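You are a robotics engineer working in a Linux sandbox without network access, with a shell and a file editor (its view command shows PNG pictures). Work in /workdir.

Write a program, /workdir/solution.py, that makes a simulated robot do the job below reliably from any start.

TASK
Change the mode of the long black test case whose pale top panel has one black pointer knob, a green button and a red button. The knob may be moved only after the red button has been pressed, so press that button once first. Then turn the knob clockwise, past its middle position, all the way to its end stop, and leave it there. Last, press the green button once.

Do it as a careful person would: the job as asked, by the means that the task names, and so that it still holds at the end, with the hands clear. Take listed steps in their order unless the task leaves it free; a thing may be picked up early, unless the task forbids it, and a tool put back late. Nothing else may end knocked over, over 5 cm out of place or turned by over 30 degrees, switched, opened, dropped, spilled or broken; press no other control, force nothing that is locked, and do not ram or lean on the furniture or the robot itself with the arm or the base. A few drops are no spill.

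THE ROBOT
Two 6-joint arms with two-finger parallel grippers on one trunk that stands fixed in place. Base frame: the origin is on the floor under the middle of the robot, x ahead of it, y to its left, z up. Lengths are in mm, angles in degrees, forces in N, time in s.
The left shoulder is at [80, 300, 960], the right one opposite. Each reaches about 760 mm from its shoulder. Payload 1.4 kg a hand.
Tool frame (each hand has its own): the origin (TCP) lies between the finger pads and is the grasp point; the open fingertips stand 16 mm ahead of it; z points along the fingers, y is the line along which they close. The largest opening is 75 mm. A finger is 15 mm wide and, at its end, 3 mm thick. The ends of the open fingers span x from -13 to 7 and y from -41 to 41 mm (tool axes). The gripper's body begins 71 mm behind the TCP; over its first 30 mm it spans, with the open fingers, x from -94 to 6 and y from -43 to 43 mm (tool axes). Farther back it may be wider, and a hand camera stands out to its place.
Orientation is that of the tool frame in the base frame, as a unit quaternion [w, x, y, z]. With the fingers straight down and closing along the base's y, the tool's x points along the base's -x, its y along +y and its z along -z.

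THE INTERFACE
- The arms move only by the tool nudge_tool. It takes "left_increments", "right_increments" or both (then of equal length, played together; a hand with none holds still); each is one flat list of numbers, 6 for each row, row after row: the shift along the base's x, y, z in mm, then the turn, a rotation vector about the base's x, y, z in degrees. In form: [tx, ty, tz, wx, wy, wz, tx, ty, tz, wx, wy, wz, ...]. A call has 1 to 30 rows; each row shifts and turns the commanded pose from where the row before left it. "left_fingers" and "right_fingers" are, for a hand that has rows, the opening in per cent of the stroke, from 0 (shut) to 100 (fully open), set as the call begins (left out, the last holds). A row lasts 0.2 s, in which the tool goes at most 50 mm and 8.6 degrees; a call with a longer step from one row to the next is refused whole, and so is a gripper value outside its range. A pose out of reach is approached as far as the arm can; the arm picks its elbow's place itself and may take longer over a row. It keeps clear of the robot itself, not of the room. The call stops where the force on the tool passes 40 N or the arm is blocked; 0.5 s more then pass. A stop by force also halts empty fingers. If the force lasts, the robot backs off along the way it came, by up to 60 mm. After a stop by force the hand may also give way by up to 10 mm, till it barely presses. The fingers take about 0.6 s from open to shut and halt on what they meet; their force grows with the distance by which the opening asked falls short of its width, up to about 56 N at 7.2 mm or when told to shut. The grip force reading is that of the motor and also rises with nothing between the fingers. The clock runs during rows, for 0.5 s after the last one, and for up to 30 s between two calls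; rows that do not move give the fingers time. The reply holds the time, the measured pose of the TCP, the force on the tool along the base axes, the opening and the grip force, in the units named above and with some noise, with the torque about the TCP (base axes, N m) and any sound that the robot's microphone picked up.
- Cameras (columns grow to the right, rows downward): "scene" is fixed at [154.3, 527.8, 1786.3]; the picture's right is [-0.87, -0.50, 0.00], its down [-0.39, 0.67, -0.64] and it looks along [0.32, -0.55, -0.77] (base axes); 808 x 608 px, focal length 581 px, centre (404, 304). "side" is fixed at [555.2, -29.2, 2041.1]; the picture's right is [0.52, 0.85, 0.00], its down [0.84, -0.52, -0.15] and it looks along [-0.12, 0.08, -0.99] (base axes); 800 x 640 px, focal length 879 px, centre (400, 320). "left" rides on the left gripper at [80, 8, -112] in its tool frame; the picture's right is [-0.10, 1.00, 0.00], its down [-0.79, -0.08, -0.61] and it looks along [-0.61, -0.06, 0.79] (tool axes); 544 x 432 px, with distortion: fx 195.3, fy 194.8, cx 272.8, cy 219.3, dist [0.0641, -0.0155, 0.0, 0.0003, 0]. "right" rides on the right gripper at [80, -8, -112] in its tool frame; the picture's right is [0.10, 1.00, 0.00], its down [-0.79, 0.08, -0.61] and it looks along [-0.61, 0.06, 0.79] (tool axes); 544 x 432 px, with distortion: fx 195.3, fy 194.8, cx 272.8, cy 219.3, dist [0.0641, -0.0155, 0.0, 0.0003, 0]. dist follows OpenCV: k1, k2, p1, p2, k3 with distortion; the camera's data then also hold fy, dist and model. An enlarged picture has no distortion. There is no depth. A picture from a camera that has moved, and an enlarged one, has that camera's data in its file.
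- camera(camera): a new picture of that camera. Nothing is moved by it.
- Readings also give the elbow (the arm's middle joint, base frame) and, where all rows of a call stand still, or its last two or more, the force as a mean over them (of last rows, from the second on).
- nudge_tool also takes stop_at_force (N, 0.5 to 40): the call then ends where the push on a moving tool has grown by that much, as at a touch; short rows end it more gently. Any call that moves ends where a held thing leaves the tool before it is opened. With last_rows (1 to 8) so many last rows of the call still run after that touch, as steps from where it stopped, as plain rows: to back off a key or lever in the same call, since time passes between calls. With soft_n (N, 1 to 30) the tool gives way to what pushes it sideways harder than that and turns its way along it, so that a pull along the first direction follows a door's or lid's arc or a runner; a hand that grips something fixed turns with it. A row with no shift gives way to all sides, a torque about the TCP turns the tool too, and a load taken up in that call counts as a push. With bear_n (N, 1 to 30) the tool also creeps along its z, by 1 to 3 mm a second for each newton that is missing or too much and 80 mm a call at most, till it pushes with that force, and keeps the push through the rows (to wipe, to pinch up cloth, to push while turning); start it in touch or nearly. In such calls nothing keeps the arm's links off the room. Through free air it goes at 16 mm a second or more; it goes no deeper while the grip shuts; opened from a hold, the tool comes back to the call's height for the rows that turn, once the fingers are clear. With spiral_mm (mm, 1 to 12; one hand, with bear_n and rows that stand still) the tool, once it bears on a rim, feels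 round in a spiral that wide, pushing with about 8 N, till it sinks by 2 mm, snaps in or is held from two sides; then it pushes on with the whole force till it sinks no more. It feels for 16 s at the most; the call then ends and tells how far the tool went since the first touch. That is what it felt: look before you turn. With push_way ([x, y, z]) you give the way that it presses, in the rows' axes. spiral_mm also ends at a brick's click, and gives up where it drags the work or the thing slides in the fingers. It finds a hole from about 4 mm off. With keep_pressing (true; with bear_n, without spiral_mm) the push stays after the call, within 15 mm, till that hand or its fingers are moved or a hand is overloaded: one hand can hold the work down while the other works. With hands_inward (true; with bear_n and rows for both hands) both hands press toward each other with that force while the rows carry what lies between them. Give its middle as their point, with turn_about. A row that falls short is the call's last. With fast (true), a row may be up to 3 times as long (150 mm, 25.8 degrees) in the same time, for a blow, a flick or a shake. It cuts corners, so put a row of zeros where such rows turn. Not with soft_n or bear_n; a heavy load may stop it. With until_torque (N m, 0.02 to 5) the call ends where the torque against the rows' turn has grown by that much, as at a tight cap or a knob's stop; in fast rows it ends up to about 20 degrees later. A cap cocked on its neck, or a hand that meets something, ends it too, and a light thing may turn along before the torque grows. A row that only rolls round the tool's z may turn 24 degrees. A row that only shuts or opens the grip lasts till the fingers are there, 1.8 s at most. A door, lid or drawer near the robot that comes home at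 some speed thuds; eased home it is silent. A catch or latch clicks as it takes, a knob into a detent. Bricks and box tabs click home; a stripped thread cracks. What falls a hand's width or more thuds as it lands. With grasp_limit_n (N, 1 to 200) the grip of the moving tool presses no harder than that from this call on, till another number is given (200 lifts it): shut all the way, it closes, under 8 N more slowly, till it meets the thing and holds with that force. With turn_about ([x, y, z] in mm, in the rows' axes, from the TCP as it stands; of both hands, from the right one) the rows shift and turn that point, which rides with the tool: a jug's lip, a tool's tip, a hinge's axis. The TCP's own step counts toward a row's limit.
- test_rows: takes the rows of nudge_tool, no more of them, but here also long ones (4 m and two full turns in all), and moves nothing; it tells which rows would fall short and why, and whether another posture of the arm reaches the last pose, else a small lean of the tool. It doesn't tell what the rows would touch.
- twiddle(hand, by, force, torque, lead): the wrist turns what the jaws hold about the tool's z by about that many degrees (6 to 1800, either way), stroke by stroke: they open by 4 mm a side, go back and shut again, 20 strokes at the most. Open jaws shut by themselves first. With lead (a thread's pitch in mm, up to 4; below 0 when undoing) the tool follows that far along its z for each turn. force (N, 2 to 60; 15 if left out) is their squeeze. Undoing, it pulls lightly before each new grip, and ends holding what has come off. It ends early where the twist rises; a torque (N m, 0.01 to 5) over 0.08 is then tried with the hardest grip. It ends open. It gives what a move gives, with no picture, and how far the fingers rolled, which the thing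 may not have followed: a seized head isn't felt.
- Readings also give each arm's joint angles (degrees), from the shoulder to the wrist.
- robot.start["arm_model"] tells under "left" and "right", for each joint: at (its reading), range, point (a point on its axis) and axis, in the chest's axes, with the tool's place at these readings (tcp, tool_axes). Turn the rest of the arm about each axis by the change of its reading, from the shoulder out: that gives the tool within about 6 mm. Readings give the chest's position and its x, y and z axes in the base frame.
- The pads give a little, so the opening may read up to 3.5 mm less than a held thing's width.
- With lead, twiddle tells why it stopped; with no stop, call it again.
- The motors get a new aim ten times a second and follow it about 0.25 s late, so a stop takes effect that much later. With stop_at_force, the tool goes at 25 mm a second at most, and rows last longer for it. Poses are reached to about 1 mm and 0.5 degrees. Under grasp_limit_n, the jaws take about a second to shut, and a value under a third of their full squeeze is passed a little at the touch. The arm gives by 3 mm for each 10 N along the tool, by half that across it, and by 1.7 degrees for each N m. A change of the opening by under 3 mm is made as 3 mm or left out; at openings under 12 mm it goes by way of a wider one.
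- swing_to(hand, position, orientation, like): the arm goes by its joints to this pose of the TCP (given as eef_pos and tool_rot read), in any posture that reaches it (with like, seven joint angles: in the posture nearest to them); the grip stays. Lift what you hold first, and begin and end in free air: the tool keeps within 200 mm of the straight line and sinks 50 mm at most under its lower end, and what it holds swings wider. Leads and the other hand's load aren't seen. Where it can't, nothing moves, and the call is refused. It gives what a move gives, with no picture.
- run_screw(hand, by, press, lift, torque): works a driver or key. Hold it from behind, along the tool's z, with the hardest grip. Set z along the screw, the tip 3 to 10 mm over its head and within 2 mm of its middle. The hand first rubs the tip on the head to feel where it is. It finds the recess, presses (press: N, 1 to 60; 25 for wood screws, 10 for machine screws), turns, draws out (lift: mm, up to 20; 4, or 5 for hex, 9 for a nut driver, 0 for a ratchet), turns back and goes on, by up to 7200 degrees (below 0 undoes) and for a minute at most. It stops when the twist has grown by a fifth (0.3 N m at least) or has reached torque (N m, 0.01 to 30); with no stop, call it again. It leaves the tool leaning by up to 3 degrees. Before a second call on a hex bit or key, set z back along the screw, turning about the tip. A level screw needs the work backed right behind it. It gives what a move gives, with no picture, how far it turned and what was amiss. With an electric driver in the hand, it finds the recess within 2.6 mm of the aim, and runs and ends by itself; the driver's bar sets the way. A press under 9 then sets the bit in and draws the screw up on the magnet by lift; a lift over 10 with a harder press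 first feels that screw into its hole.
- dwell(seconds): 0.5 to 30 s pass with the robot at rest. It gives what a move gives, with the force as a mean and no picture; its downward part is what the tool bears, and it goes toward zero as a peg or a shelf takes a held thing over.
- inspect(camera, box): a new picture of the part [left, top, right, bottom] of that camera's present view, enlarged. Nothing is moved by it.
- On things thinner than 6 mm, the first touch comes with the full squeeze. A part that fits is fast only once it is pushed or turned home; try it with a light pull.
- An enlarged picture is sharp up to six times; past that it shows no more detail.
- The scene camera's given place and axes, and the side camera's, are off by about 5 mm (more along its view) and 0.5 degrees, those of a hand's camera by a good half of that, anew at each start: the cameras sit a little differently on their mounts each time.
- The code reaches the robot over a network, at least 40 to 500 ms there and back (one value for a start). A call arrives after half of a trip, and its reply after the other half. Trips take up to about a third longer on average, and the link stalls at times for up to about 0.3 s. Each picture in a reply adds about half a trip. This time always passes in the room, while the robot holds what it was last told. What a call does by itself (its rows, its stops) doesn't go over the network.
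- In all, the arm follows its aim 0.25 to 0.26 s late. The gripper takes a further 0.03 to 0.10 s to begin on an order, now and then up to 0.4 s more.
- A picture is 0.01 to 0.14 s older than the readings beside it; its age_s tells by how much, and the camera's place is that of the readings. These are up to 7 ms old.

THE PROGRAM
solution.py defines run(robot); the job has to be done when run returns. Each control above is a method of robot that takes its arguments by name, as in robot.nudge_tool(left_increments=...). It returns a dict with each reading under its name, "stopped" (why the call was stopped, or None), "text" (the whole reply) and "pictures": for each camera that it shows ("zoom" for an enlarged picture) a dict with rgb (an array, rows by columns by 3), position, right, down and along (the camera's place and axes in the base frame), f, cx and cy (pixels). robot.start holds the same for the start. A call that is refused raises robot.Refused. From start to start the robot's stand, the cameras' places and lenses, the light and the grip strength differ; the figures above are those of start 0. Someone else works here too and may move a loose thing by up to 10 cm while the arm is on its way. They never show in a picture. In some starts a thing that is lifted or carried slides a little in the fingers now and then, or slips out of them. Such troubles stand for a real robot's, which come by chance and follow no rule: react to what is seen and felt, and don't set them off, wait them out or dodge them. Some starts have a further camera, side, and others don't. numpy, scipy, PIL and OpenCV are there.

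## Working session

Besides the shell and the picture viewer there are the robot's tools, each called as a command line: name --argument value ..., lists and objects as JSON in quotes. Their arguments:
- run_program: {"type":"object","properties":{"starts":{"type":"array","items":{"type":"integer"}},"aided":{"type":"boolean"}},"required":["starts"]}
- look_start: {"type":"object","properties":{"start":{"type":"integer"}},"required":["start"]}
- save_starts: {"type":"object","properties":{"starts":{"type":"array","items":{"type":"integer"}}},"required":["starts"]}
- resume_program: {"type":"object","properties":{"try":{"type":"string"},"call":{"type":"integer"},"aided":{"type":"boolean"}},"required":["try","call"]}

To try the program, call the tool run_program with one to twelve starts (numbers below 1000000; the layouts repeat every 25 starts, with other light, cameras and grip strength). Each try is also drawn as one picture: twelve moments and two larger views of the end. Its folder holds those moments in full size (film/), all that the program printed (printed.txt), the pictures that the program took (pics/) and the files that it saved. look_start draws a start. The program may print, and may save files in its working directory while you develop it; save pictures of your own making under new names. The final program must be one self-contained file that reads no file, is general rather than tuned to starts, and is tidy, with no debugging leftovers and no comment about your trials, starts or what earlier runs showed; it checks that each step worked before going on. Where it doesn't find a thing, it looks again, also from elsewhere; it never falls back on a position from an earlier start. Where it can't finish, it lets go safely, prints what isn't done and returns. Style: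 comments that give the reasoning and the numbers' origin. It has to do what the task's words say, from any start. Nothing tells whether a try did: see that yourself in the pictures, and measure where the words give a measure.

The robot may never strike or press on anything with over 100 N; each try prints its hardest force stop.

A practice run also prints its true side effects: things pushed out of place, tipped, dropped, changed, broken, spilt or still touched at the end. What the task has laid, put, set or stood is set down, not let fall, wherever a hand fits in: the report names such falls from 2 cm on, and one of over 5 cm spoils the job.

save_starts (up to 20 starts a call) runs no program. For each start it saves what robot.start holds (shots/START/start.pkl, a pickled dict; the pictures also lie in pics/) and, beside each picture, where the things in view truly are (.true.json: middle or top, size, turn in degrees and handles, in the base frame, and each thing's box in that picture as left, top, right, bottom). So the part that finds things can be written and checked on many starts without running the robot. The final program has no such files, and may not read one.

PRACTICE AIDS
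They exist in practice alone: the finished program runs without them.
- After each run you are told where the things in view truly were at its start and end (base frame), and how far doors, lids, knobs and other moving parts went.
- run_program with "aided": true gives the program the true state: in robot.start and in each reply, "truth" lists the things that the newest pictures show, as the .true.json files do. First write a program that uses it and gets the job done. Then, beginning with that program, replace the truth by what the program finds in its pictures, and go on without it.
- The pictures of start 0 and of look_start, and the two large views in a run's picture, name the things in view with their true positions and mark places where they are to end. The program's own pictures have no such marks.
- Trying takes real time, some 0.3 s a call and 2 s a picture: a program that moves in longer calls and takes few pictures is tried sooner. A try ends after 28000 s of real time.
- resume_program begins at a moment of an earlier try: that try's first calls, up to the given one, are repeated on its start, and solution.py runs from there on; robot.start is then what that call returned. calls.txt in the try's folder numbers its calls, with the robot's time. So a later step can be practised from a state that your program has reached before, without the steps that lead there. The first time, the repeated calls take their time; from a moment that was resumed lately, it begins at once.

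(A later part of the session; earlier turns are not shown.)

View /workdir/m1.png

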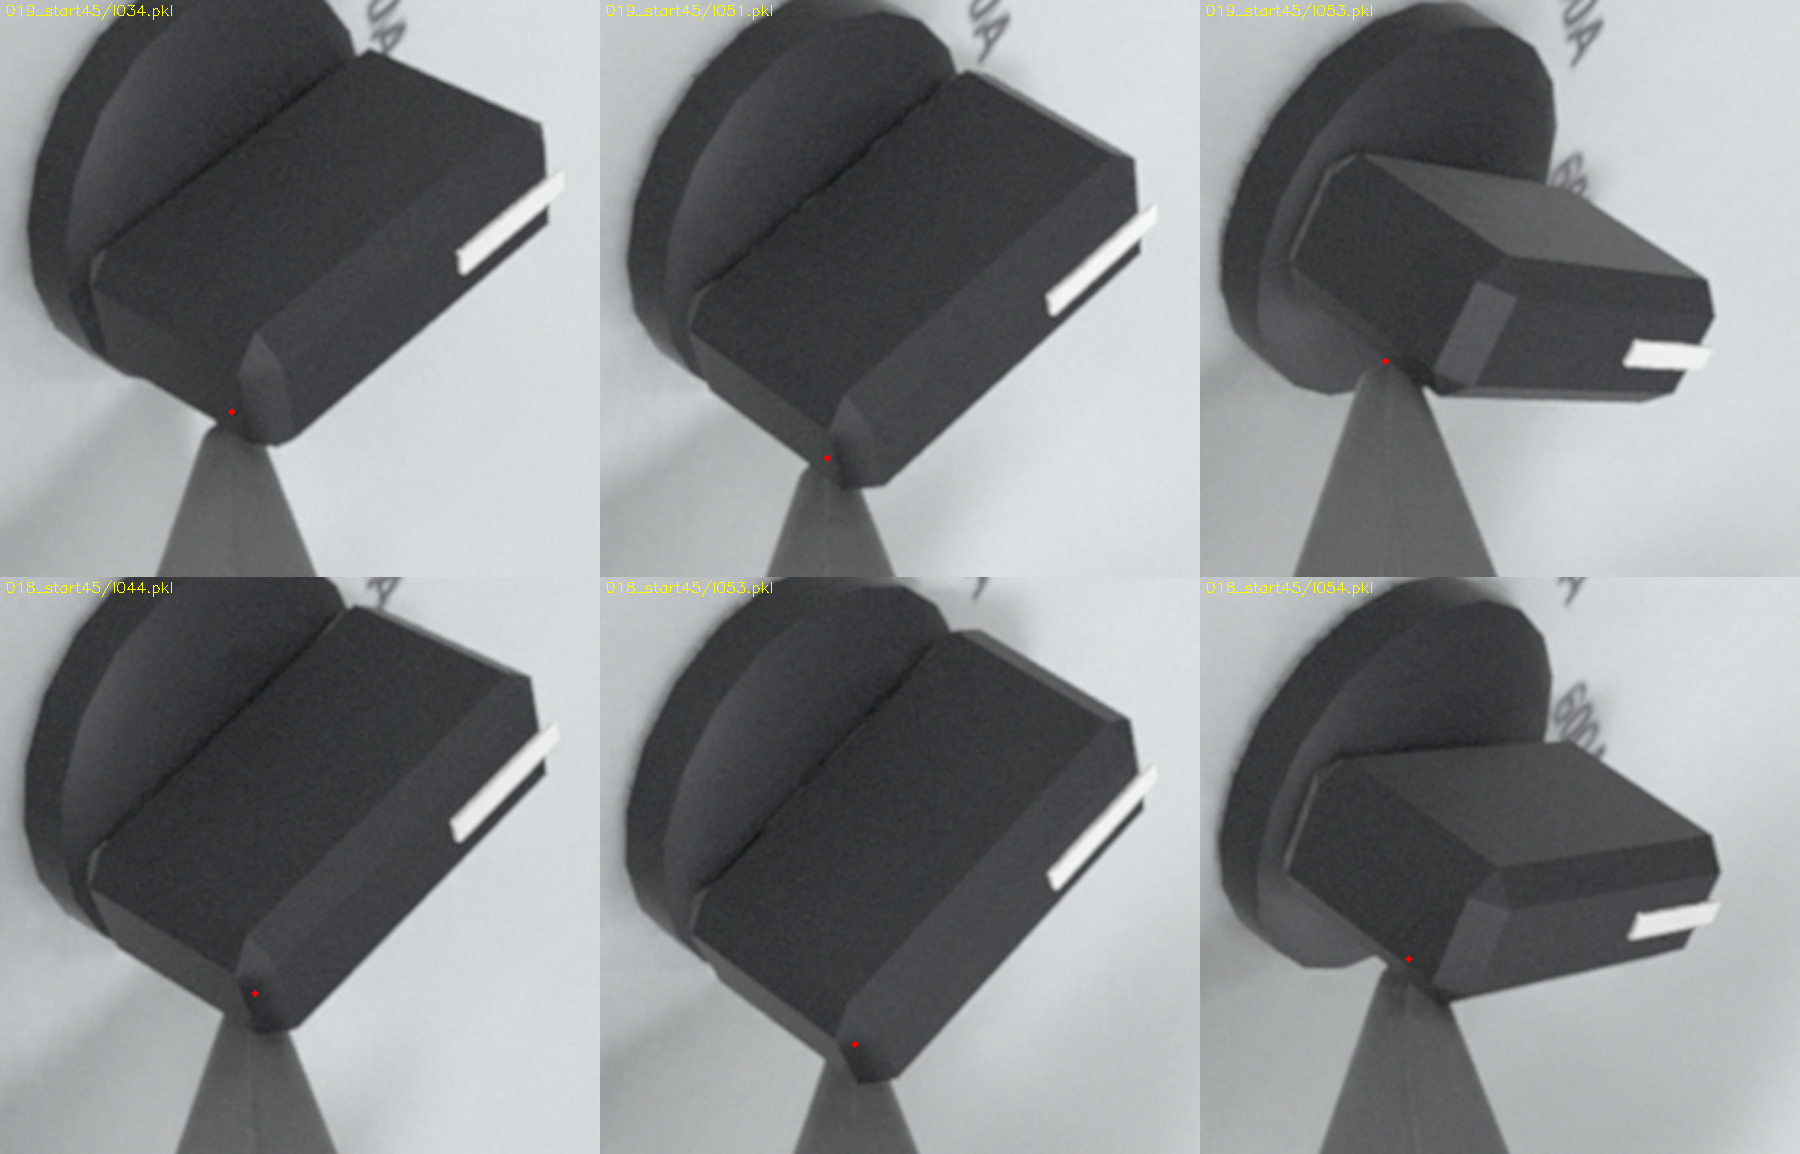

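```bash
cd /workdir; ls; cat p2.py
```

```text
body.py
chk.py
cont.py
core.py
dev.py
dev2.py
final.py
fit2.py
fit3.py
kdim.py
kdim2.py
kfit.py
kin.py
lg.sh
lg2.sh
lib.py
m1.png
m2.png
meas.py
mk.sh
mont.py
old_final.py
ov.py
p1.py
p1_016.py
p2.py
p2_016.py
pics
pnp.py
r3.py
r4.py
reach.py
reach2.py
runs
shots
solution.py
start0
tb.py
tb2.py
terr.py
tfind.py
thead.py
tk3.py
tknob.py
tsv.py
tw.py
vis.py


def finger_end(pic, place, axes, y):
    """The pixel of the dark fingertip expected at y in the tool frame; fingers point up in view."""
    grey = smooth(pic).mean(2)
    dark = ndimage.binary_opening(grey < 0.5 * np.percentile(grey, 70), iterations=2)
    rows, columns = np.nonzero(dark)
    if not len(rows):
        raise Lost('no finger shows against the ground')
    end, pad = project(pic, place + [NOMINAL_TIP + [0, y, 0], [NOMINAL_TIP[0], y, 0]] @ axes.T)
    scale = px_per_mm(pic, place + axes @ NOMINAL_TIP)
    # The finger is the dark patch nearest to where its pad should be.
    labels = ndimage.label(dark)[0][rows, columns]
    seed = np.argmin(np.hypot(columns - pad[0], rows - pad[1]))
    own = (labels == labels[seed]) & (np.abs(columns - end[0]) < 15 * scale)
    own[seed] = True
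    last = own & (rows < rows[own].min() + 1.2 * scale)
    return np.array([columns[last].mean() + 0.5, rows[last].min()])


# ---------------------------------------------------------------- one hand

def in_rows(shift, turn, step):
    """A shift and a turn cut into even rows of at most step mm and 7 degrees."""
    count = int(max(np.linalg.norm(shift) / step, np.linalg.norm(turn) / 7)) + 1
    return [np.r_[shift, turn] / count] * count


class Hand:
    def __init__(self, robot, side):
        self.robot, self.side = robot, side
        self.outward = 1 if side == 'left' else -1
        self.reading = robot.start
        self.tip_in_tool = NOMINAL_TIP
        self.over_panel = False
        # The camera's mount in the tool frame, to tell where in its view a thing will show.
        self.lens = dict(robot.start['pictures'][side])
        self.lens['position'] = self.lens['position'] - self.place
        for key in ('position', 'right', 'down', 'along'):
            self.lens[key] = self.axes.T @ self.lens[key]

    @property
    def place(self):
        return np.array(self.reading[self.side + '_eef_pos'], float)

    @property
    def axes(self):
        return Rotation.from_quat(np.roll(self.reading[self.side + '_tool_rot'], -1)).as_matrix()

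    @property
    def heading(self):
        return heading_of(self.axes[:, 2])

    @property
    def tip(self):
        return self.place + self.axes @ self.tip_in_tool

    def bearing(self, point):
        """The heading of a point from the arm's first, upright axis."""
        first_axis = self.robot.start['arm_model'][self.side]['point'][0]
        return heading_of(point - self.robot.start['chest position'] - first_axis)

    # ---- moving

    def nudge(self, rows, fingers=None):
        """Play rows (a shift, or a shift and a turn) and give the number of clicks heard."""
        order = {self.side + '_increments': [float(v) for r in rows for v in np.r_[r, STILL][:6]]}
        if fingers is not None:
            order[self.side + '_fingers'] = fingers
        self.reading = self.robot.nudge_tool(**order)
        if self.reading['stopped']:
            raise Trouble(f"the {self.side} arm was stopped: {self.reading['stopped']}")
        return sum(line.count('click') for line in self.reading['text'].splitlines()
                   if line.startswith('heard'))

    def go(self, place, axes, step=35.0):
        self.nudge(in_rows(place - self.place, turn_between(self.axes, axes), step))

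    def put_tip(self, point, axes=None, step=35.0):
        axes = self.axes if axes is None else axes
        self.go(point - axes @ self.tip_in_tool, axes, step)

    def rise(self):
        """Up along the trunk, well short of the bench, to the place of rest."""
        x, y, z = self.place
        self.go([min(x, 250), y, z + 10], tool_axes(0, 5))
        self.go([250, y, 1080], tool_axes(0, 25))
        self.rest()

    def hover(self, point, heading, roll):
        """To a close view of a point on the panel, far enough off for any error in that point."""
        self.over_panel = True
        self.put_tip(point - 125 * level(heading) + 110 * UP, tool_axes(heading, 52, roll))

    def withdraw(self):
        """Up out of the controls and back, never farther from the shoulder than the hand is now."""
        back = -level(self.bearing(self.place))
        self.nudge([8 * UP + 5 * back] * 2 + [15 * UP + 25 * back] * 3)
        self.over_panel = False

    def rest(self):
        """High in front of the shoulder, clear of the case and of the other hand's work."""
        if self.over_panel:
            self.withdraw()
        self.go([300, 260 * self.outward, 1265], tool_axes(-20 * self.outward, 58))

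    def elbow_bend(self, tip, axes):
        """The elbow's angle for a pose by the arm model: 0 is straight, or out of reach."""
        start = self.robot.start
        model, chest = start['arm_model'][self.side], np.array(start['chest axes']).T
        goal = tip - axes @ self.tip_in_tool - start['chest position']

        def miss(turns):
            place, frame = np.array(model['tcp']), np.array(model['tool_axes']).T
            for axis, point, turn in reversed(list(zip(model['axis'], model['point'], turns))):
                spin = Rotation.from_rotvec(np.multiply(axis, turn), degrees=True).as_matrix()
                place, frame = point + spin @ (place - point), spin @ frame
            return np.r_[chest @ place - goal, 3 * turn_between(axes, chest @ frame)]

        now = np.subtract(self.reading[self.side + '_joint angles'], model['at'])
        fit = least_squares(miss, now)
        return abs(model['at'][3] + fit.x[3]) if fit.cost < 1 else 0.0

    def steepest_axes(self, farthest, heading, roll):
        """The steepest pose for a piece of work whose farthest point is given.

        With the elbow nearly straight the arm moves in jerks, and from a lean of 58 degrees on the
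        gripper's body comes within 2 cm of the panel.
        """
        for lean in (48, 50, 52, 54, 56):
            axes = tool_axes(heading, lean, roll)
            if self.elbow_bend(farthest, axes) > (42 if lean < 56 else 20):
                return axes
        raise Trouble(f'the panel is out of reach of the {self.side} arm')

    # ---- seeing

    def look(self, point, half_width):
        """An enlarged picture round a point, with a mask of where the shut fingers are in it."""
        in_tool = self.axes.T @ (point - self.place)
        depth = (in_tool - self.lens['position']) @ self.lens['along']
        size = np.array(self.lens['rgb'].shape[1::-1])
        # Enlarging more than six times adds nothing.
        half = size / 2 * np.clip(2 * half_width * self.lens['f'] / depth / size[0], 1 / 6, 1)
        middle = np.clip(project(self.lens, in_tool), half, size - half)
        box = [int(v) for v in np.r_[middle - half, middle + half]]
        pic = self.robot.inspect(camera=self.side, box=box)['pictures']['zoom']

        mask = np.zeros(pic['rgb'].shape[:2], np.uint8)
        for piece in zip(FINGER_TAPER, FINGER_TAPER[1:]):
            corners = [(x, s * y, z) for z, y in piece for s in (-1, 1) for x in (-TIP_WIDTH, 0)]
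            pixels = project(pic, self.tip + corners @ self.axes.T).astype(np.int32)
            cv2.fillConvexPoly(mask, cv2.convexHull(pixels), 1)
        return dict(pic, fingers=cv2.dilate(mask, disk(1.5 * px_per_mm(pic, self.tip))) > 0)

    def measure_tip(self):
        """Shut the open fingers and give their tip in the tool frame, as the hand's camera sees it.

        The camera sits a little differently each time, enough to miss the knob's bar. The known
        gap between the open fingertips gives their distance, and the shut tip its direction.
        """
        def sight(half_width, ys):
            pic = self.look(self.place + self.axes @ NOMINAL_TIP, half_width)
            rays = [self.axes.T @ ray(pic, finger_end(pic, self.place, self.axes, y)) for y in ys]
            return self.axes.T @ (pic['position'] - self.place), rays

        gap = self.reading[self.side + '_grip_width'] + 5    # each tip is 2.5 mm outside its pad
        eye, rays = sight(60, (-gap / 2, gap / 2))
        a, b = (way / np.hypot(way[0], way[2]) for way in rays)
        between = gap / np.linalg.norm(a - b) * (a + b) / 2
        self.nudge([STILL] * 4, fingers=0)
        eye, (way,) = sight(30, (0,))
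        found = way * (between @ way)
        # The shut tip lies between the open ones, and within the mount's play of its drawn place.
        if np.linalg.norm(found - between) > 2.5 or np.linalg.norm(eye + found - NOMINAL_TIP) > 16:
            raise Lost('something else was taken for a fingertip')
        return eye + found

    def shut_and_find_tip(self):
        """The tips need a pale ground; where there is none, try another piece of the room."""
        for heading, lean in ((-20, 58), (-20, 72), (0, 72), (-40, 72)):
            turn = turn_between(self.axes, tool_axes(heading * self.outward, lean))
            self.nudge(in_rows(STILL, turn, 1) + [STILL] * 3, fingers=100)
            with contextlib.suppress(Lost):
                self.tip_in_tool = self.measure_tip()
                return
        raise Trouble(f'the {self.side} fingertips could not be made out')

    def survey(self):
        """Where the controls are now: by the fixed cameras, or else by this hand's from above."""
        self.rest()
        for camera in ('side', 'scene'):
            if camera in self.robot.start['pictures']:
                controls = find_controls(self.robot.camera(camera=camera)['pictures'][camera])
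                if controls:
                    return controls
        # Rolled and turned inward so, the camera looks along the panel, past its own fingers.
        axes = tool_axes(-45 * self.outward, 58, ROLL * self.outward)
        for y in (180, 120, 240):
            self.go([400, y * self.outward, 1260], axes)
            controls = find_controls(self.robot.camera(camera=self.side)['pictures'][self.side])
            if controls:
                self.rest()
                return controls
        raise Lost("the case's controls were not found")


# ---------------------------------------------------------------- the buttons

def see_button(hand, colour, guess, half_width=40):
    top = fit_button(hand.look(guess, half_width), colour, guess)
    if top is None or np.linalg.norm(top - guess) > 1.2 * half_width:
        raise Lost(f'the {colour} button is not where it was expected')
    return top


def press(hand, colour):
    """Press a button once, till it clicks, and let it go."""
    controls = hand.survey()
    bearing = hand.bearing(controls[colour])
    heading = bearing + 10             # with its offset wrist, the rolled hand reaches farthest so
    ahead, radial = level(heading), level(bearing)
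    hand.hover(controls[colour], heading, -ROLL)
    # The binding posts are red too: it is the button only if its fellow is beside it.
    tops = {c: see_button(hand, c, controls[c], 70) for c in ('red', 'green')}
    if abs(np.linalg.norm(tops['red'] - tops['green']) - BUTTON_PITCH) > 25:
        raise Lost('the two buttons are not side by side')
    top = tops[colour]
    axes = hand.steepest_axes(top + 42 * UP, heading, -ROLL)
    # The middle of the finger's end, not its corner, is to land on the button's middle.
    offset = axes @ [TIP_WIDTH / 2, 0, 0]
    hand.put_tip(top + offset - 45 * ahead + 65 * UP, axes)
    top = see_button(hand, colour, top)
    hand.put_tip(top + offset + 42 * UP, axes, 10)

    # As the elbow reverses to go down, the tip drops by up to 14 mm more than it is told and swings
    # 6 mm beyond that. This is got over with room to spare. From there on the tip never goes ahead
    # by more than a fifth of what it sinks, so that the elbow keeps bending.
    shift = -12 * UP
    for _ in range(7):
        if hand.nudge([shift / 3] * 3):
            return                     # a click: it has been pressed, and must not be again
        # From lower than this the finger hides too much of the cap, and the last view stands.
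        if (hand.tip - top)[2] > 10:
            top = see_button(hand, colour, top)
        off = hand.tip - top - offset
        if off[2] < 18 and np.hypot(*off[:2]) < 3:
            break
        sink = np.clip(off[2] - 14, 1, 8)
        shift = np.r_[-off[:2], -sink]
        shift -= max(shift @ radial - sink / 5, 0) * radial
    else:
        raise Lost(f'the fingertip did not settle over the {colour} button')

    # The arm is a soft spring here, 0.13 N per mm, so the aim goes far below the button: by 60 mm
    # (8 N) in one even push, which leaves no time to flutter, and on to 17 N if there is no click.
    # The push leans back a little, lest the tip skid forward, and pitches the wrist down as much as
    # the load bends it up.
    touch = np.r_[top + offset + 2 * UP - hand.tip, STILL]
    push = np.r_[-UP - 0.3 * ahead, 0.1 * level(heading + 90)]
    depth, rows = 60, [touch / 3] * 3 + [10 * push] * 6
    while True:
        clicked = hand.nudge(rows + [STILL] * 2)
        missed = (top - hand.tip)[2] > 2 * BUTTON_TRAVEL
        if clicked or missed or depth > 120:
            break
        depth, rows = depth + 18, [9 * push] * 2
    hand.nudge([-push * depth / 4] * 4 + [15 * UP - 5 * ahead] * 2)
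    if missed and not clicked:
        raise Lost(f'the fingertip went past the {colour} button')
    if not clicked:
        raise Trouble(f'the {colour} button did not click')


# ---------------------------------------------------------------- the knob

class Knob:
    """The knob as a hand's camera last saw it."""

    def __init__(self):
        self.foot = self.middle_mark = self.heading = self.first_heading = None

    @property
    def turned(self):
        """Degrees clockwise from the first mark."""
        return 0.0 if self.first_heading is None else self.first_heading - self.heading

    @property
    def end_to_push(self):
        """Before the middle only the pointer's driving face is turned to the robot, past it only
        the tail's."""
        return POINTER if self.turned < KNOB_STEP - 8 else TAIL

    def find(self, hand):
        controls = hand.survey()
        # The middle mark lies square to the row of controls.
        self.foot, self.middle_mark = controls['knob'], controls['row'] - 90

    def see(self, hand, half_width=45):
        # Guesses on either side, since the bar turned a little each way has much the same outline.
        around = self.middle_mark if self.heading is None else self.heading - 10
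        for wider in (1, 1.5):
            pic = hand.look(self.foot + BAR_TOP / 2 * UP, half_width * wider)
            seen = fit_knob(pic, self.foot, [around, around - 35, around + 35])
            if seen and np.linalg.norm(seen[0] - self.foot) < 1.2 * half_width:
                break
        else:
            raise Lost('the knob is not where it was expected')
        self.foot, self.heading = seen
        if self.first_heading is None:
            marks_done = round((self.middle_mark + KNOB_STEP - self.heading) / KNOB_STEP)
            self.first_heading = self.heading + KNOB_STEP * marks_done

    def beside(self, end, radius, gap=0.0):
        """The fingertip's place, half way up, against the face that drives an end clockwise."""
        heading = self.heading + end
        out = BAR_HALF_WIDTH + TIP_THICKNESS / 2 + gap
        return self.foot + radius * level(heading) + out * level(heading + 90) + 12 * UP


def bar_pose(hand, knob, end):
    """The heading and roll that turn the finger's edge on the camera's side to an end of the bar.

    At the tail the finger lies across the bar's corner, nearly along the bar as that will stand at
    the stop. So it has the whole lever, and stays on when the knob snaps round.
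    """
    if end == POINTER:
        return hand.bearing(knob.foot) - 8, -ROLL
    return knob.middle_mark - 20, ROLL


def reach_bar(hand, knob, end, radius):
    """From the hover, bring the fingertip to a few millimetres beside one end of the bar."""
    # The elbow must not reverse as the push begins, or the tip jumps along the bar. The push on the
    # pointer stretches the arm, so the tip comes in low from behind; that on the tail bends it a
    # little, so the tip comes down from above.
    if end == POINTER:
        bearing = hand.bearing(knob.foot)
        way, stages, gap = 0.94 * level(bearing - 20) - 0.34 * UP, (75, 50, 30, 14), 4
        farthest = knob.beside(end, radius) + 25 * level(bearing)
    else:
        way, stages, gap = -UP, (32, 20, 9), 7
        farthest = knob.beside(end, radius) + stages[0] * UP
    axes = hand.steepest_axes(farthest, *bar_pose(hand, knob, end))
    hand.put_tip(knob.beside(end, radius, gap) - stages[0] * way, axes)
    knob.see(hand)
    for distance in (*stages[1:], 0, 0, 0, 0):
        goal = knob.beside(end, radius, gap) - distance * way
        if distance == 0 and np.linalg.norm(hand.tip - goal) < 3:
            return
        hand.put_tip(goal, step=10)
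        knob.see(hand)


def push_bar(hand, knob, end, radius, goal):
    """Push an end of the bar till the knob has turned to the goal: 'there', 'stuck' or 'slipped'.

    The arm is a spring of about 0.2 N per mm sideways, and its force reading is drowned in the
    elbow's friction. So the aim is led ahead of the touch by 6 mm more each time that the picture
    shows the knob holding, to about 25 N at the most.
    """
    radial, axes = level(hand.bearing(knob.foot)), hand.axes
    aim, twist = hand.tip, np.zeros(3)
    trim = -FIRST_SLIDE[end] * level(knob.heading + end)
    lead, moved = 0, 0.0
    try:
        while lead < 120:
            lead += 6 if moved < 8 else 1
            # The push is square to the bar's face, or to the finger where that meets the corner.
            way = level(min(knob.heading + end - 90, hand.heading + 90))
            # Along its own line the arm gives less than half as much, and there its tip dips.
            give = way + (way @ radial) * (0.3 * UP - 0.55 * radial)
            step = knob.beside(end, radius) + lead * give + trim - aim
            # The load bends the wrist, which costs reach at the pointer and leverage at the tail.
            # Some bend keeps the joints loaded one way; what goes beyond 7 degrees is made good.
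            bend = turn_between(hand.axes, axes)
            turn = bend * (1 - 7 / max(np.linalg.norm(bend), 7))
            aim, twist = aim + step, twist + turn
            hand.nudge(in_rows(step, turn, 6) + [STILL] * 2)

            off = hand.tip - knob.foot
            if np.hypot(*off[:2]) > BAR_HALF_LENGTH + 5 or off[2] > BAR_TOP:
                return 'slipped'
            before = knob.turned
            knob.see(hand)
            moved = knob.turned - before
            # The stop counts only when the knob stands at it under a push of 5 N.
            if knob.turned > goal and (end == POINTER or lead >= 24):
                return 'there'
            if moved < 8:
                # The face is slippery: as the tip creeps along it, the aim is trimmed against that.
                creep = hand.tip - knob.beside(end, radius)
                trim -= 0.6 * (creep - (creep @ way) * way)
            elif knob.turned % KNOB_STEP > 0.55 * KNOB_STEP:
                lead = min(lead, 24)   # past half way the next detent pulls, and a light push does
        return 'stuck'
    finally:
        # Take the lead off before lifting, so that the finger neither drags the bar nor springs on.
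        away = 3 * level(knob.heading + end + 90)
        lift = max(BAR_TOP + 12 - (hand.tip - knob.foot)[2], 0) * (UP - radial / 4)
        hand.nudge(in_rows(hand.tip + away - aim, -twist, 20) + [lift / 3] * 3)


def turn_knob(hand, knob):
    """Turn the knob clockwise to its end stop: by the pointer to the middle, then by the tail."""
    # The pictures give the angle to about 2 degrees; twice that short of a mark counts as on it.
    goal = {POINTER: KNOB_STEP - 4, TAIL: 2 * KNOB_STEP - 4}
    # The tip bears far out on the pointer for leverage, and reaches 5 mm past the tail's corner.
    radius = {POINTER: 13.0, TAIL: 10.0}
    for _ in range(8):
        knob.find(hand)
        end = knob.end_to_push
        hand.hover(knob.foot, *bar_pose(hand, knob, end))
        knob.see(hand, 70)
        if end != knob.end_to_push:
            continue
        began = knob.turned
        reach_bar(hand, knob, end, radius[end] - FIRST_SLIDE[end])
        outcome = push_bar(hand, knob, end, radius[end], goal[end])
        if outcome == 'slipped':
            hand.hover(knob.foot, *bar_pose(hand, knob, end))
        else:
            hand.withdraw()
        knob.see(hand, 60)
        # It has to stay at the stop when let go. If the tip slid off as it got there, one more
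        # stroke makes sure that it is all the way round.
        if knob.turned > goal[TAIL] and (outcome == 'there' or began > goal[TAIL]):
            return
        if knob.turned < goal[end]:
            radius[end] = np.clip(radius[end] + (1.0 if outcome == 'stuck' else -1.5), 8.0, 14.5)
    raise Trouble(f'the knob stayed at {knob.turned:.0f} of its {2 * KNOB_STEP:.0f} degrees')


# ---------------------------------------------------------------- the job

def carry_out(hand, step, *args):
    """Do a step, afresh if it loses sight of its control, and in any event leave the case."""
    try:
        for _ in range(2):
            with contextlib.suppress(Lost):
                return step(hand, *args)
        return step(hand, *args)
    finally:
        hand.rest()


def run(robot):
    left, right = Hand(robot, 'left'), Hand(robot, 'right')
    steps = [('press the red button', right, press, 'red'),
             ('turn the knob to its end stop', left, turn_knob, Knob()),
             ('press the green button', right, press, 'green')]
    try:
        for hand in (right, left):
            hand.rise()
            hand.shut_and_find_tip()
        while steps:
            carry_out(*steps[0][1:])
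            steps.pop(0)
    except (Trouble, robot.Refused) as trouble:
        print(f"Stopped, as {trouble}. Not done: {', '.join(step[0] for step in steps) or 'none'}.")
```

```bash
cd /workdir; cat p1.py
```

```text
"""Change the test case's mode: red button, knob clockwise to its end stop, green button.

The panel lies above the shoulders and near the end of the arms' reach. The tool gets there only
leaning by about 50 degrees, and at that lean its body would meet the panel in a grip on the knob.
So all is done with the tip of the shut fingers: the right hand presses the buttons, and the left
hand pushes the knob round, first by the pointer of its bar and then by the tail.

The arms' readings may be centimetres off the room. Each aim therefore comes from the working
hand's own camera, which sees the control and the fingertip with the same error.

Lengths are in mm and angles in degrees. A heading is measured about the vertical from the base's x.
"""
import contextlib
import itertools

import cv2
import numpy as np
from scipy import ndimage
from scipy.optimize import least_squares
from scipy.spatial import ConvexHull
from scipy.spatial.transform import Rotation

UP = np.array([0.0, 0.0, 1.0])
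STILL = np.zeros(3)

# The instrument's dimensions, measured in enlarged pictures of its panel.
BUTTON_RADIUS, BUTTON_HEIGHT, BUTTON_TRAVEL = 10.0, 10.0, 3.0
BUTTON_PITCH = 60.0                    # from the red button to the green one
KNOB_OFFSET = (200.0, -10.0)           # from the red button: along the row, and to the row's left
DISC_RADIUS, DISC_HEIGHT = 15.0, 5.1   # the knob is a disc with a bar across it
BAR_HALF_LENGTH, BAR_HALF_WIDTH, BAR_TOP, BAR_CHAMFER = 15.2, 5.4, 23.4, 2.2
KNOB_STEP = 50.0                       # between the three marks of the knob's scale
POINTER, TAIL = 0, 180                 # the bar's two ends, by their headings from the pointer

# The corner of the shut fingers on the camera's side, in the tool frame (from the data sheet).
NOMINAL_TIP = np.array([7.0, 0.0, 16.0])
# The shut fingers as their own camera shows them; the taper is z from the tip and half thickness.
TIP_WIDTH, TIP_THICKNESS = 11.0, 2.6
FINGER_TAPER = [(0, 1.8), (-29, 7), (-46, 14), (-61, 25)]
# Rolled by this much, the gripper's wide side and its camera stand out sideways, off the panel.
ROLL = 85
# The arm yields sideways first, so as a push on the pointer begins, the tip slides outward on it.
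FIRST_SLIDE = {POINTER: 2.0, TAIL: 0.0}


class Trouble(Exception):
    """A step can't be done, or didn't work."""


class Lost(Trouble):
    """A control isn't seen where it should be; the step may be begun again."""


# ---------------------------------------------------------------- geometry

def level(heading):
    return np.array([np.cos(np.radians(heading)), np.sin(np.radians(heading)), 0.0])


def heading_of(vector):
    return np.degrees(np.arctan2(vector[1], vector[0]))


def about(axis, angle):
    return Rotation.from_euler(axis, angle, degrees=True).as_matrix()


def tool_axes(heading, lean, roll=0.0):
    """Fingers leaning from straight down toward a heading, and rolled about their own line."""
    return about('z', heading) @ about('y', -lean) @ np.diag([-1.0, 1.0, -1.0]) @ about('z', roll)


def turn_between(start, end):
    return np.degrees(Rotation.from_matrix(end @ start.T).as_rotvec())


def ring(radius, height):
    angles = np.linspace(0, 2 * np.pi, 40, endpoint=False)
    return np.c_[radius * np.cos(angles), radius * np.sin(angles), np.full(40, height)]


# ---------------------------------------------------------------- pictures

def lens_stretch(pic, x, y):
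    k1, k2 = pic.get('dist', (0.0, 0.0))[:2]
    r2 = x * x + y * y
    return 1 + k1 * r2 + k2 * r2 * r2


def project(pic, points):
    d = np.asarray(points, float) - pic['position']
    x, y = (d @ pic[axis] / (d @ pic['along']) for axis in ('right', 'down'))
    f = pic['f'] * lens_stretch(pic, x, y)
    return np.stack([pic['cx'] + f * x, pic['cy'] + f * y], -1)


def ray(pic, pixel):
    x, y = seen = (np.asarray(pixel) - (pic['cx'], pic['cy'])) / pic['f']
    for _ in range(5):
        x, y = seen / lens_stretch(pic, x, y)
    way = pic['along'] + x * pic['right'] + y * pic['down']
    return way / np.linalg.norm(way)


def px_per_mm(pic, point):
    return pic['f'] / np.linalg.norm(point - pic['position'])


def disk(radius):
    size = 2 * max(int(radius), 1) + 1
    return cv2.getStructuringElement(cv2.MORPH_ELLIPSE, (size, size))


def smooth(pic):
    return cv2.GaussianBlur(pic['rgb'].astype(np.float32), (0, 0), 0.8)


def tint(pic, colour):
    """How far one colour stands out over the other two; glare adds to all three and cancels."""
    rgb = smooth(pic)
    channel = ('red', 'green').index(colour)
    return rgb[..., channel] - np.delete(rgb, channel, 2).max(2)


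def blobs(mask):
    """Each connected patch of a mask as (label, centre, area), with the picture of labels."""
    count, labels, stats, centres = cv2.connectedComponentsWithStats(mask.astype(np.uint8))
    return [(i, centres[i] + 0.5, stats[i, cv2.CC_STAT_AREA]) for i in range(1, count)], labels


def nearest_blob(mask, pixel, least_area):
    patches, labels = blobs(mask)
    patches = [p for p in patches if p[2] >= least_area]
    if not patches:
        return None
    return (labels == min(patches, key=lambda p: np.linalg.norm(p[1] - pixel))[0]).astype(np.uint8)


def outline(mask, usable):
    """The usable points on a patch's rim, without those where the picture's border cuts it."""
    contours = cv2.findContours(mask, cv2.RETR_EXTERNAL, cv2.CHAIN_APPROX_NONE)[0]
    if not contours:
        return np.empty((0, 2))
    x, y = max(contours, key=len)[:, 0].T
    inside = (x > 2) & (y > 2) & (x < mask.shape[1] - 3) & (y < mask.shape[0] - 3)
    return np.c_[x, y][inside & usable[y, x]] + 0.5


def off_silhouette(pic, solids, rim):
    """How far rim pixels lie outside the silhouette of some convex solids (their corners)."""
    sides = [ConvexHull(project(pic, solid)).equations for solid in solids]
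    # Rim pixels are the last ones inside the patch, half a pixel short of its edge.
    return np.min([(rim @ s[:, :2].T + s[:, 2]).max(1) for s in sides], 0) + 0.5


# ---------------------------------------------------------------- finding the controls from afar

def find_controls(pic):
    """The button tops and the knob's foot, to about 2 cm, or None if they aren't all in view.

    The room has other red, green and black things. The controls are told from them as a group: a
    red and a green spot of a button's size, and a black one where the knob belongs to these two.
    Their known spacing on a level panel gives the depth that one picture lacks.
    """
    wide = disk(25)                    # wider than any of the controls in a whole view
    grey = smooth(pic).mean(2)
    ground = cv2.morphologyEx(grey, cv2.MORPH_CLOSE, wide)
    # Limits at about half the weakest contrast that a button keeps under glare.
    masks = [cv2.morphologyEx(tint(pic, colour), cv2.MORPH_TOPHAT, wide) > limit
             for colour, limit in (('red', 40), ('green', 16))]
    black = (grey < 0.45 * ground).astype(np.uint8)
    masks.append(cv2.morphologyEx(black, cv2.MORPH_OPEN, disk(1)))

    def spots(mask):
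        """For each spot below the camera: its place and its radius per mm of drop from there."""
        found = [(ray(pic, centre), area) for _, centre, area in blobs(mask)[0] if area >= 10]
        return [(way / -way[2], np.sqrt(area / np.pi) / pic['f'] / -way[2])
                for way, area in found if way[2] < -0.15]

    def sized(radius, true_radius):
        return 0.55 < radius / true_radius < 1.7

    def bare_between(a, b):
        """Whether the middle stretch between two spots is pale panel."""
        pixels = project(pic, pic['position'] + np.linspace(a, b, 11)[4:7]).astype(int)
        x, y = np.clip(pixels, 0, np.subtract(grey.shape[::-1], 1)).T
        return np.all(grey[y, x] > max(0.8 * ground[y, x].max(), 0.5 * np.percentile(grey, 90)))

    reds, greens, blacks = map(spots, masks)
    groups = []
    for (red, red_size), (green, green_size) in itertools.product(reds, greens):
        drop = BUTTON_PITCH / max(np.linalg.norm(green - red), 1e-6)
        if not (sized(red_size * drop, BUTTON_RADIUS) and sized(green_size * drop, BUTTON_RADIUS)
                and bare_between(red, green)):
            continue
        row = heading_of(green - red)
        expected = KNOB_OFFSET[0] * level(row) + KNOB_OFFSET[1] * level(row + 90)
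        for knob, knob_size in blacks:
            # A pixel's error in the short button pitch is some 7 mm at the knob; allow four.
            error = np.linalg.norm((knob - red) * drop - expected)
            if error < 28 and sized(knob_size * drop, DISC_RADIUS) and bare_between(green, knob):
                groups.append((error, red, green, knob))
    if not groups:
        return None
    _, red, green, knob = min(groups, key=lambda group: group[0])
    drop = np.hypot(*KNOB_OFFSET) / np.linalg.norm(knob - red)
    # The spots' middles lie about 7 mm over the panel.
    red, green, knob = (pic['position'] + way * drop - 7 * UP for way in (red, green, knob))
    row = heading_of(knob - red) - heading_of(KNOB_OFFSET)
    return {'red': red + BUTTON_HEIGHT * UP, 'green': green + BUTTON_HEIGHT * UP,
            'knob': knob, 'row': row}


# ---------------------------------------------------------------- measuring from close by

def fit_button(pic, colour, guess):
    """The middle of a button's top, from the outline of its cap; None if there is no such cap."""
    scale = px_per_mm(pic, guess)
    strength = tint(pic, colour)
    strength -= np.median(strength)    # the panel's own cast
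    # The edge is half way from the panel to the cap right beside it, which may lie in shadow.
    grain = max(0.2 * np.percentile(strength, 99.7), 6)
    limit = np.maximum(cv2.dilate(strength, disk(3)) / 2, grain)
    coloured = cv2.morphologyEx((strength > limit).astype(np.uint8), cv2.MORPH_CLOSE, disk(2))
    cap = nearest_blob(coloured, project(pic, guess), 60 * scale ** 2)
    rim = () if cap is None else outline(cap, ~pic['fingers'])
    if len(rim) < 40:
        return None
    solid = np.r_[ring(BUTTON_RADIUS - 1, 0), ring(BUTTON_RADIUS, -1), ring(BUTTON_RADIUS, -10)]
    top = pic['position'] + ray(pic, rim.mean(0)) * pic['f'] / scale
    for _ in range(3):
        # The cap's foot is sunk in a collar, so only the upper part of the outline is its own.
        low, high = project(pic, [top - 3 * UP, top])
        upper = rim[(rim - low) @ (high - low) > 0]
        if len(upper) < 20:
            return None
        fit = least_squares(lambda x: off_silhouette(pic, [solid + x], upper), top, loss='soft_l1')
        top = fit.x
    # A true cap fits to 0.1 mm.
    return top if np.median(np.abs(fit.fun)) < 0.3 * px_per_mm(pic, top) else None


def knob_solids(pose):
    """The disc and the bar for a pose: foot (3), the bar's heading, and the axis' tilt (2)."""
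    length, width, c = BAR_HALF_LENGTH, BAR_HALF_WIDTH, BAR_CHAMFER
    corners = [(length - c, width - c, DISC_HEIGHT), (length - c, width - c, BAR_TOP)]
    for z in (DISC_HEIGHT + c, BAR_TOP - c):
        corners += [(length, width - c, z), (length - c, width, z)]
    bar = np.array([(i * x, j * y, z) for x, y, z in corners for i in (-1, 1) for j in (-1, 1)])
    disc = np.r_[ring(DISC_RADIUS, 0), ring(DISC_RADIUS, DISC_HEIGHT)]
    tilt = Rotation.from_rotvec([*pose[4:], 0], degrees=True).as_matrix()
    return [disc @ tilt.T + pose[:3], bar @ (tilt @ about('z', pose[3])).T + pose[:3]]


def knob_rim(pic, guess):
    """The knob's outline, where it stands against the pale panel and not against the fingers."""
    grey, scale, free = smooth(pic).mean(2), px_per_mm(pic, guess), ~pic['fingers']
    black = ((grey < 0.3 * np.percentile(grey, 70)) & free).astype(np.uint8)
    core = nearest_blob(cv2.morphologyEx(black, cv2.MORPH_OPEN, disk(1.5 * scale)),
                        project(pic, guess + BAR_TOP / 2 * UP), 200 * scale ** 2)
    if core is None:
        return ()
    # The edge is half way from black to the panel right beside it, which may lie in shadow.
    dark = grey < (cv2.dilate(grey, disk(4)) + np.median(grey[core > 0])) / 2
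    dark = (dark | (cv2.erode(core, disk(2)) > 0)) & (cv2.dilate(core, disk(3 * scale)) > 0) & free
    # Drop specks, fill the pointer's white line, and drop the scale's print.
    body = cv2.morphologyEx(dark.astype(np.uint8), cv2.MORPH_OPEN, disk(2))
    body = cv2.morphologyEx(body, cv2.MORPH_CLOSE, disk(1.5 * scale))
    body = cv2.morphologyEx(body, cv2.MORPH_OPEN, disk(1.2 * scale))
    return outline(body, dark & (cv2.erode(free.astype(np.uint8), disk(3)) > 0))[::3]


def fit_knob(pic, guess, headings):
    """The knob's foot and its pointer's heading, tried from each of the headings; or None.

    The bar looks the same after a half turn, so the heading is given nearest to the first one.
    """
    rim = knob_rim(pic, guess)
    if len(rim) < 40:
        return None
    middle = BAR_TOP / 2 * UP
    distance = np.linalg.norm(guess + middle - pic['position'])
    foot = pic['position'] + distance * ray(pic, rim.mean(0)) - middle

    def misfit(pose):
        # The axis is upright but for the few degrees by which the arm's readings are off.
        return np.r_[off_silhouette(pic, knob_solids(pose), rim), 0.5 * pose[4:]]

    def fit(pose, loss):
        return least_squares(misfit, pose, loss=loss, x_scale=[1, 1, 1, 3, 3, 3], ftol=1e-4)

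    # The second, harder loss disregards stretches where a shiny face reads as panel.
    best = min((fit(fit([*foot, h, 0, 0], 'soft_l1').x, 'cauchy') for h in headings),
               key=lambda result: result.cost)
    if np.median(np.abs(best.fun)) > 0.25 * px_per_mm(pic, best.x[:3]):
        return None
    return best.x[:3], headings[0] + (best.x[3] - headings[0] + 90) % 180 - 90
```

```bash
cd /workdir; cp p2.py p2_019.py; cp p1.py p1_019.py; cat lg2.sh; cat dev.py; cat mk.sh; sh lg2.sh 019 | cut -c1-260 | head -80
```

```text
for d in runs/$1_start*; do echo "== $d"; cat $d/printed.txt | cut -c1-200; python - $d <<'P'
import sys,re
L=open(sys.argv[1]+'/log.txt').read().split('\n'); out=''; mode=None
for i,l in enumerate(L):
    if l.startswith('>> press'): out+='\n '+l[3:]; mode='b'
    if l.startswith('>> push_bar'): out+='\n '+l[3:]+':'; mode='k'
    if l.startswith('>> reach_bar') or l.startswith('>> turn'): mode=None
    if l.startswith('<< push_bar'): out+=' -> '+l[12:]; mode=None
    if l.startswith('<< steepest') and mode=='b': out+=' '+l[17:]
    if l.startswith('!!'): out+=' '+l
    if 'out of reach' in l: out+=' OOR'
    if mode=='k' and ' got ' in l and 'K#' not in l and 'K#' not in L[i+1] and ' got ' in L[i+1]: out+=' fly'+re.sub(r' +',' ',re.search(r'got (\[.*?\])',l)[1])
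    if 'heard' in l:
        out+=' <'+re.search(r"heard: ([^']*)",l).group(1)+'>'
        if mode=='b': out+=' '+re.sub(r' +',' ',l[l.index('d ['):l.index(" ['")])
    if 'B#' in l and mode=='b': out+=' '+re.sub(r' +',' ',l[l.index('off')+4:]).replace('[ ','[') if abs(float(l[l.index('off')+5:].split()[0]))<20 else ''
    if 'K#' in l and mode=='k':
        m=re.search(r'turned (\S+) true (\S+) +u (\S+) n (\S+) z (\S+)',l); out+=' %.0f(%.0f,%.0f,%.0f)'%(float(m[1]),abs(float(m[3])),abs(float(m[4])),float(m[5]))
print(out[1:])
P
done


# ================= development logging =================
import pickle, traceback
np.set_printoptions(suppress=True, linewidth=250, precision=1)
_LOG = open('log.txt', 'a'); _S = {'n': 0, 'truth': None, 'hand': None}
def log(*a): print(*a, file=_LOG, flush=True)
def _now(key):
    for t in _S['truth'] or []:
        if key in t['name']: return t['now']
_nudge = Hand.nudge
def _n(self, rows, fingers=None):
    t0 = self.tip; d = np.sum([np.r_[r, 0, 0, 0][:6] for r in rows], 0); _S['hand'] = self
    try: return _nudge(self, rows, fingers)
    finally:
        l = self.reading; h = self.side
        log('%.1f' % l['time_s'], h[0], 'd', d[:3], 'got', self.tip - t0, 'F', l[h + '_force'], 'el', l[h + '_joint angles'][3],
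            [x[:60] for x in l['text'].split('\n') if not x.startswith(('left_', 'right_', 'chest', 'time', 'truth', 'left joints', 'right joints', 'stopped in'))] or '')
Hand.nudge = _n
_look = Hand.look
def _l(self, point, half):
    insp = self.robot.inspect
    class R:
        def __getattr__(s, k): return getattr(real, k)
        def inspect(s, **k):
            r = insp(**k); _S['truth'] = r.get('truth'); return r
    real = self.robot; self.robot = R()
    try: pic = _look(self, point, half)
    finally: self.robot = real
    _S['n'] += 1; _S['hand'] = self
    pickle.dump(dict(pic=pic, P=self.place, R=self.axes, tip=self.tip_in_tool, guess=point, truth=_S['truth']), open('%s%03d.pkl' % (self.side[0], _S['n']), 'wb'))
    return pic
Hand.look = _l
_see = Knob.see
def _s(self, hand, *a):
    _see(self, hand, *a); o = hand.tip - self.foot
    log('     K#%d turned %.1f true %s  u %.1f n %.1f z %.1f' % (_S['n'], self.turned, _now('dial'), o @ level(self.heading), o @ level(self.heading + 90), o[2]), self.foot)
Knob.see = _s
_sb = see_button
def see_button(hand, colour, guess, *a):
    top = _sb(hand, colour, guess, *a); log('     B#%d' % _S['n'], colour, top, 'moved', top - guess, 'off', hand.tip - top - hand.axes @ [5.5, 0, 0]); return top
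def _wrap(owner, name, show=True):
    f = owner[name] if isinstance(owner, dict) else getattr(owner, name)
    def g(*a, **k):
        log('>>', name, *[x for x in a if isinstance(x, (str, int, float))])
        try: r = f(*a, **k)
        except Exception as e:
            log('!!', name, repr(e)); raise
        if r is not None: log('<<', name, 'lean %.0f' % np.degrees(np.arccos(-r[2, 2])) if name == 'steepest_axes' else r)
        if name == 'shut_and_find_tip': log('<< tip', a[0].tip_in_tool)
        return r
    if isinstance(owner, dict): owner[name] = g
    else: setattr(owner, name, g)
for _k in ('press', 'reach_bar', 'push_bar', 'turn_knob'): _wrap(globals(), _k)
for _k in ('survey', 'steepest_axes', 'shut_and_find_tip', 'measure_tip'): _wrap(Hand, _k)
cat p1.py p2.py > final.py; cat final.py dev.py > solution.py; python -m pyflakes final.py 2>/dev/null; python -c "import final"
== runs/019_start0
 press red lean 54 [8.8 2.5 17.6] [-1. -0.4 17. ] <click> d [-14.1 -9.4 -75. ] got [ -2.2 -1.5 -19.4] F [2.2, 1.0, 5.4] el 76.8
 push_bar 0 13.0 46.0: -0(12,7,15) -0(12,7,11) -0(12,7,10) -0(11,7,11) 0(11,7,11) 1(11,7,11) 1(11,8,12) 2(11,7,11) 2(12,7,12) 7(11,7,12) fly[ 18.8 -31.6 20.2] <click> -> slipped
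 push_bar 180 10.0 96.0: 55(9,8,12) 54(8,9,12) 54(9,9,12) 54(8,9,12) 54(9,9,12) 54(9,10,12) 55(9,10,12) 54(9,10,12) 55(9,10,12) <click> 100(7,7,12) -> there
 press green lean 56 [8.4 2.8 18.4] [-1.2 -0.4 16.7] <click> d [-12.9 -10.8 -74.7] got [ -2.3 -1.8 -19.1] F [3.5, 2.6, 7.4] el 71.2
== runs/019_start23
 press red lean 48 [3.8 6.2 21.8] [-1.8 3.2 14.8] [-0.4 0.4 14.6] <click> d [-14.4 -10.5 -72.6] got [ -1.1 -0.7 -16.9] F [0.3, 1.5, 6.2] el 79.2
 push_bar 0 13.0 46.0: 0(10,6,13) 0(11,6,11) 1(11,6,12) 1(12,6,11) 1(11,6,12) 2(12,6,12) 2(12,6,12) 3(11,7,12) 9(11,7,12) fly[ 16.2 -12.2 6.9] <click> -> slipped
 push_bar 180 10.0 96.0: 52(10,9,11) 52(10,10,11) 52(10,10,10) 52(10,10,10) 52(10,11,11) 52(10,10,11) 53(11,11,11) 53(11,11,11) 53(11,11,10) <click> 100(7,8,11) -> there
 press green lean 52 [3. 9.6 27. ] [-2.2 4.1 18.9] [0.2 -2.1 13.8] <click> d [-13.9 -9.5 -71.9] got [ -1.5 0.2 -16.9] F [2.5, 2.6, 7.2] el 77.8
== runs/019_start44
 press red lean 48 [2.4 2.4 23.8] [-0.2 0.5 15.1] <click> d [-14.6 -10.7 -73.1] got [ -0.1 -1.9 -18.6] F [1.7, 0.6, 7.7] el 84.4
 push_bar 0 13.0 46.0: -0(13,6,14) 0(12,6,13) 0(11,6,10) 0(12,6,12) 0(12,6,11) 0(12,6,12) 1(12,6,12) 1(12,6,11) 1(12,6,12) 1(12,6,12) 2(12,6,12) 3(12,6,11) 44(6,16,10) fly[ 17.5 -25.8 3.8] -> slipped
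 push_bar 180 10.0 96.0: 49(10,9,19) 50(10,9,19) 50(10,10,19) 50(9,10,19) 50(9,10,19) 50(9,10,18) 50(9,11,18) 50(8,11,19) 50(8,11,18) 51(8,11,18) 51(8,11,18) 52(8,11,18) 52(8,11,18) 55(7,11,18) <click> 100(8,7,7) -> there
 press green lean 48 [4.9 4. 21.5] [-0.4 -0.6 15.9] <click> d [-13.5 -10.8 -73.9] got [ 0.1 -1.1 -19.3] F [2.8, 1.8, 8.5] el 75.3
== runs/019_start45
 press red lean 48 [3.9 0.9 18.2] [1.3 -0.6 16.1] <click> d [-16.1 -9.7 -74.1] got [ -3.4 -2.2 -18.7] F [0.4, 0.7, 6.5] el 79.6
 push_bar 0 13.0 46.0: 0(10,7,12) 0(10,6,12) 0(10,6,12) 0(11,7,12) 0(10,7,12) 1(10,7,12) 1(11,7,12) 2(10,7,12) 3(10,7,12) 7(10,7,12) fly[ 26.1 -25.1 17.1] <click> -> slipped
 push_bar 180 10.0 96.0: 52(12,9,13) 52(12,9,13) 52(12,10,12) 52(11,10,12) 52(12,10,12) 52(12,11,12) 52(12,10,12) 52(12,10,13) 52(12,10,12) 52(12,10,12) 52(12,11,13) 52(12,11,13) 52(12,11,12) 52(12,11,12) 52(12,10,12) 52(12,11,12) 52(12,11,12) 52(12,11,13) 52(
 press green lean 50 [4.7 1.9 18.3] [0.3 -1.7 16. ] <click> d [-14. -10. -74.] got [ -2.4 0.5 -18.2] F [3.0, 0.9, 8.0] el 74.0
== runs/019_start46
 press red lean 48 [5.7 0.4 22.9] [-0.5 0.5 14.7] <click> d [-14.6 -10.4 -72.7] got [ 0.8 -0.1 -17.9] F [-0.6, -0.4, 6.5] el 85.7
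 push_bar 0 13.0 46.0: 0(12,7,12) 0(12,7,12) 1(12,7,12) 2(12,7,12) 3(12,8,12) 23(11,8,13) <click> 62(13,7,16) -> there
 push_bar 180 10.0 96.0: 61(8,8,11) 61(8,8,11) 61(8,8,11) 62(8,9,11) <click> 100(6,7,11) -> there
 press green lean 48 [4.9 3.7 27. ] [-0.7 0.8 18.3] [-1.2 0.7 14.2] <click> d [-12.8 -12. -72.2] got [ 2.4 -1.2 -16.9] F [1.6, 1.3, 7.9] el 77.7
== runs/019_start47
 press red lean 48 [5.7 0.4 23.5] [-0. -0.7 14.8] <click> d [-14.7 -9.7 -72.8] got [ -1.4 -0.9 -18. ] F [2.6, 2.5, 9.8] el 80.1
 push_bar 0 13.0 46.0: -0(13,7,13) -0(13,7,12) -0(12,7,12) 0(12,7,12) 0(12,7,12) 1(12,7,12) 2(12,7,12) 2(12,7,12) 15(11,7,12) <click> 57(20,5,20) -> there
 push_bar 180 10.0 96.0: 56(11,8,13) 57(10,8,13) 56(10,8,13) 56(10,9,12) 56(10,9,12) 57(10,9,12) 57(10,10,13) 57(10,10,12) 57(10,10,12) 58(10,10,12) <click> 99(8,7,12) -> there
 press green lean 50 [3.9 1.3 19.3] [0.6 -1. 13.7] <click> d [-14.1 -10.8 -71.8] got [ -3.3 -1.2 -16.6] F [2.8, 2.3, 7.8] el 74.6
```

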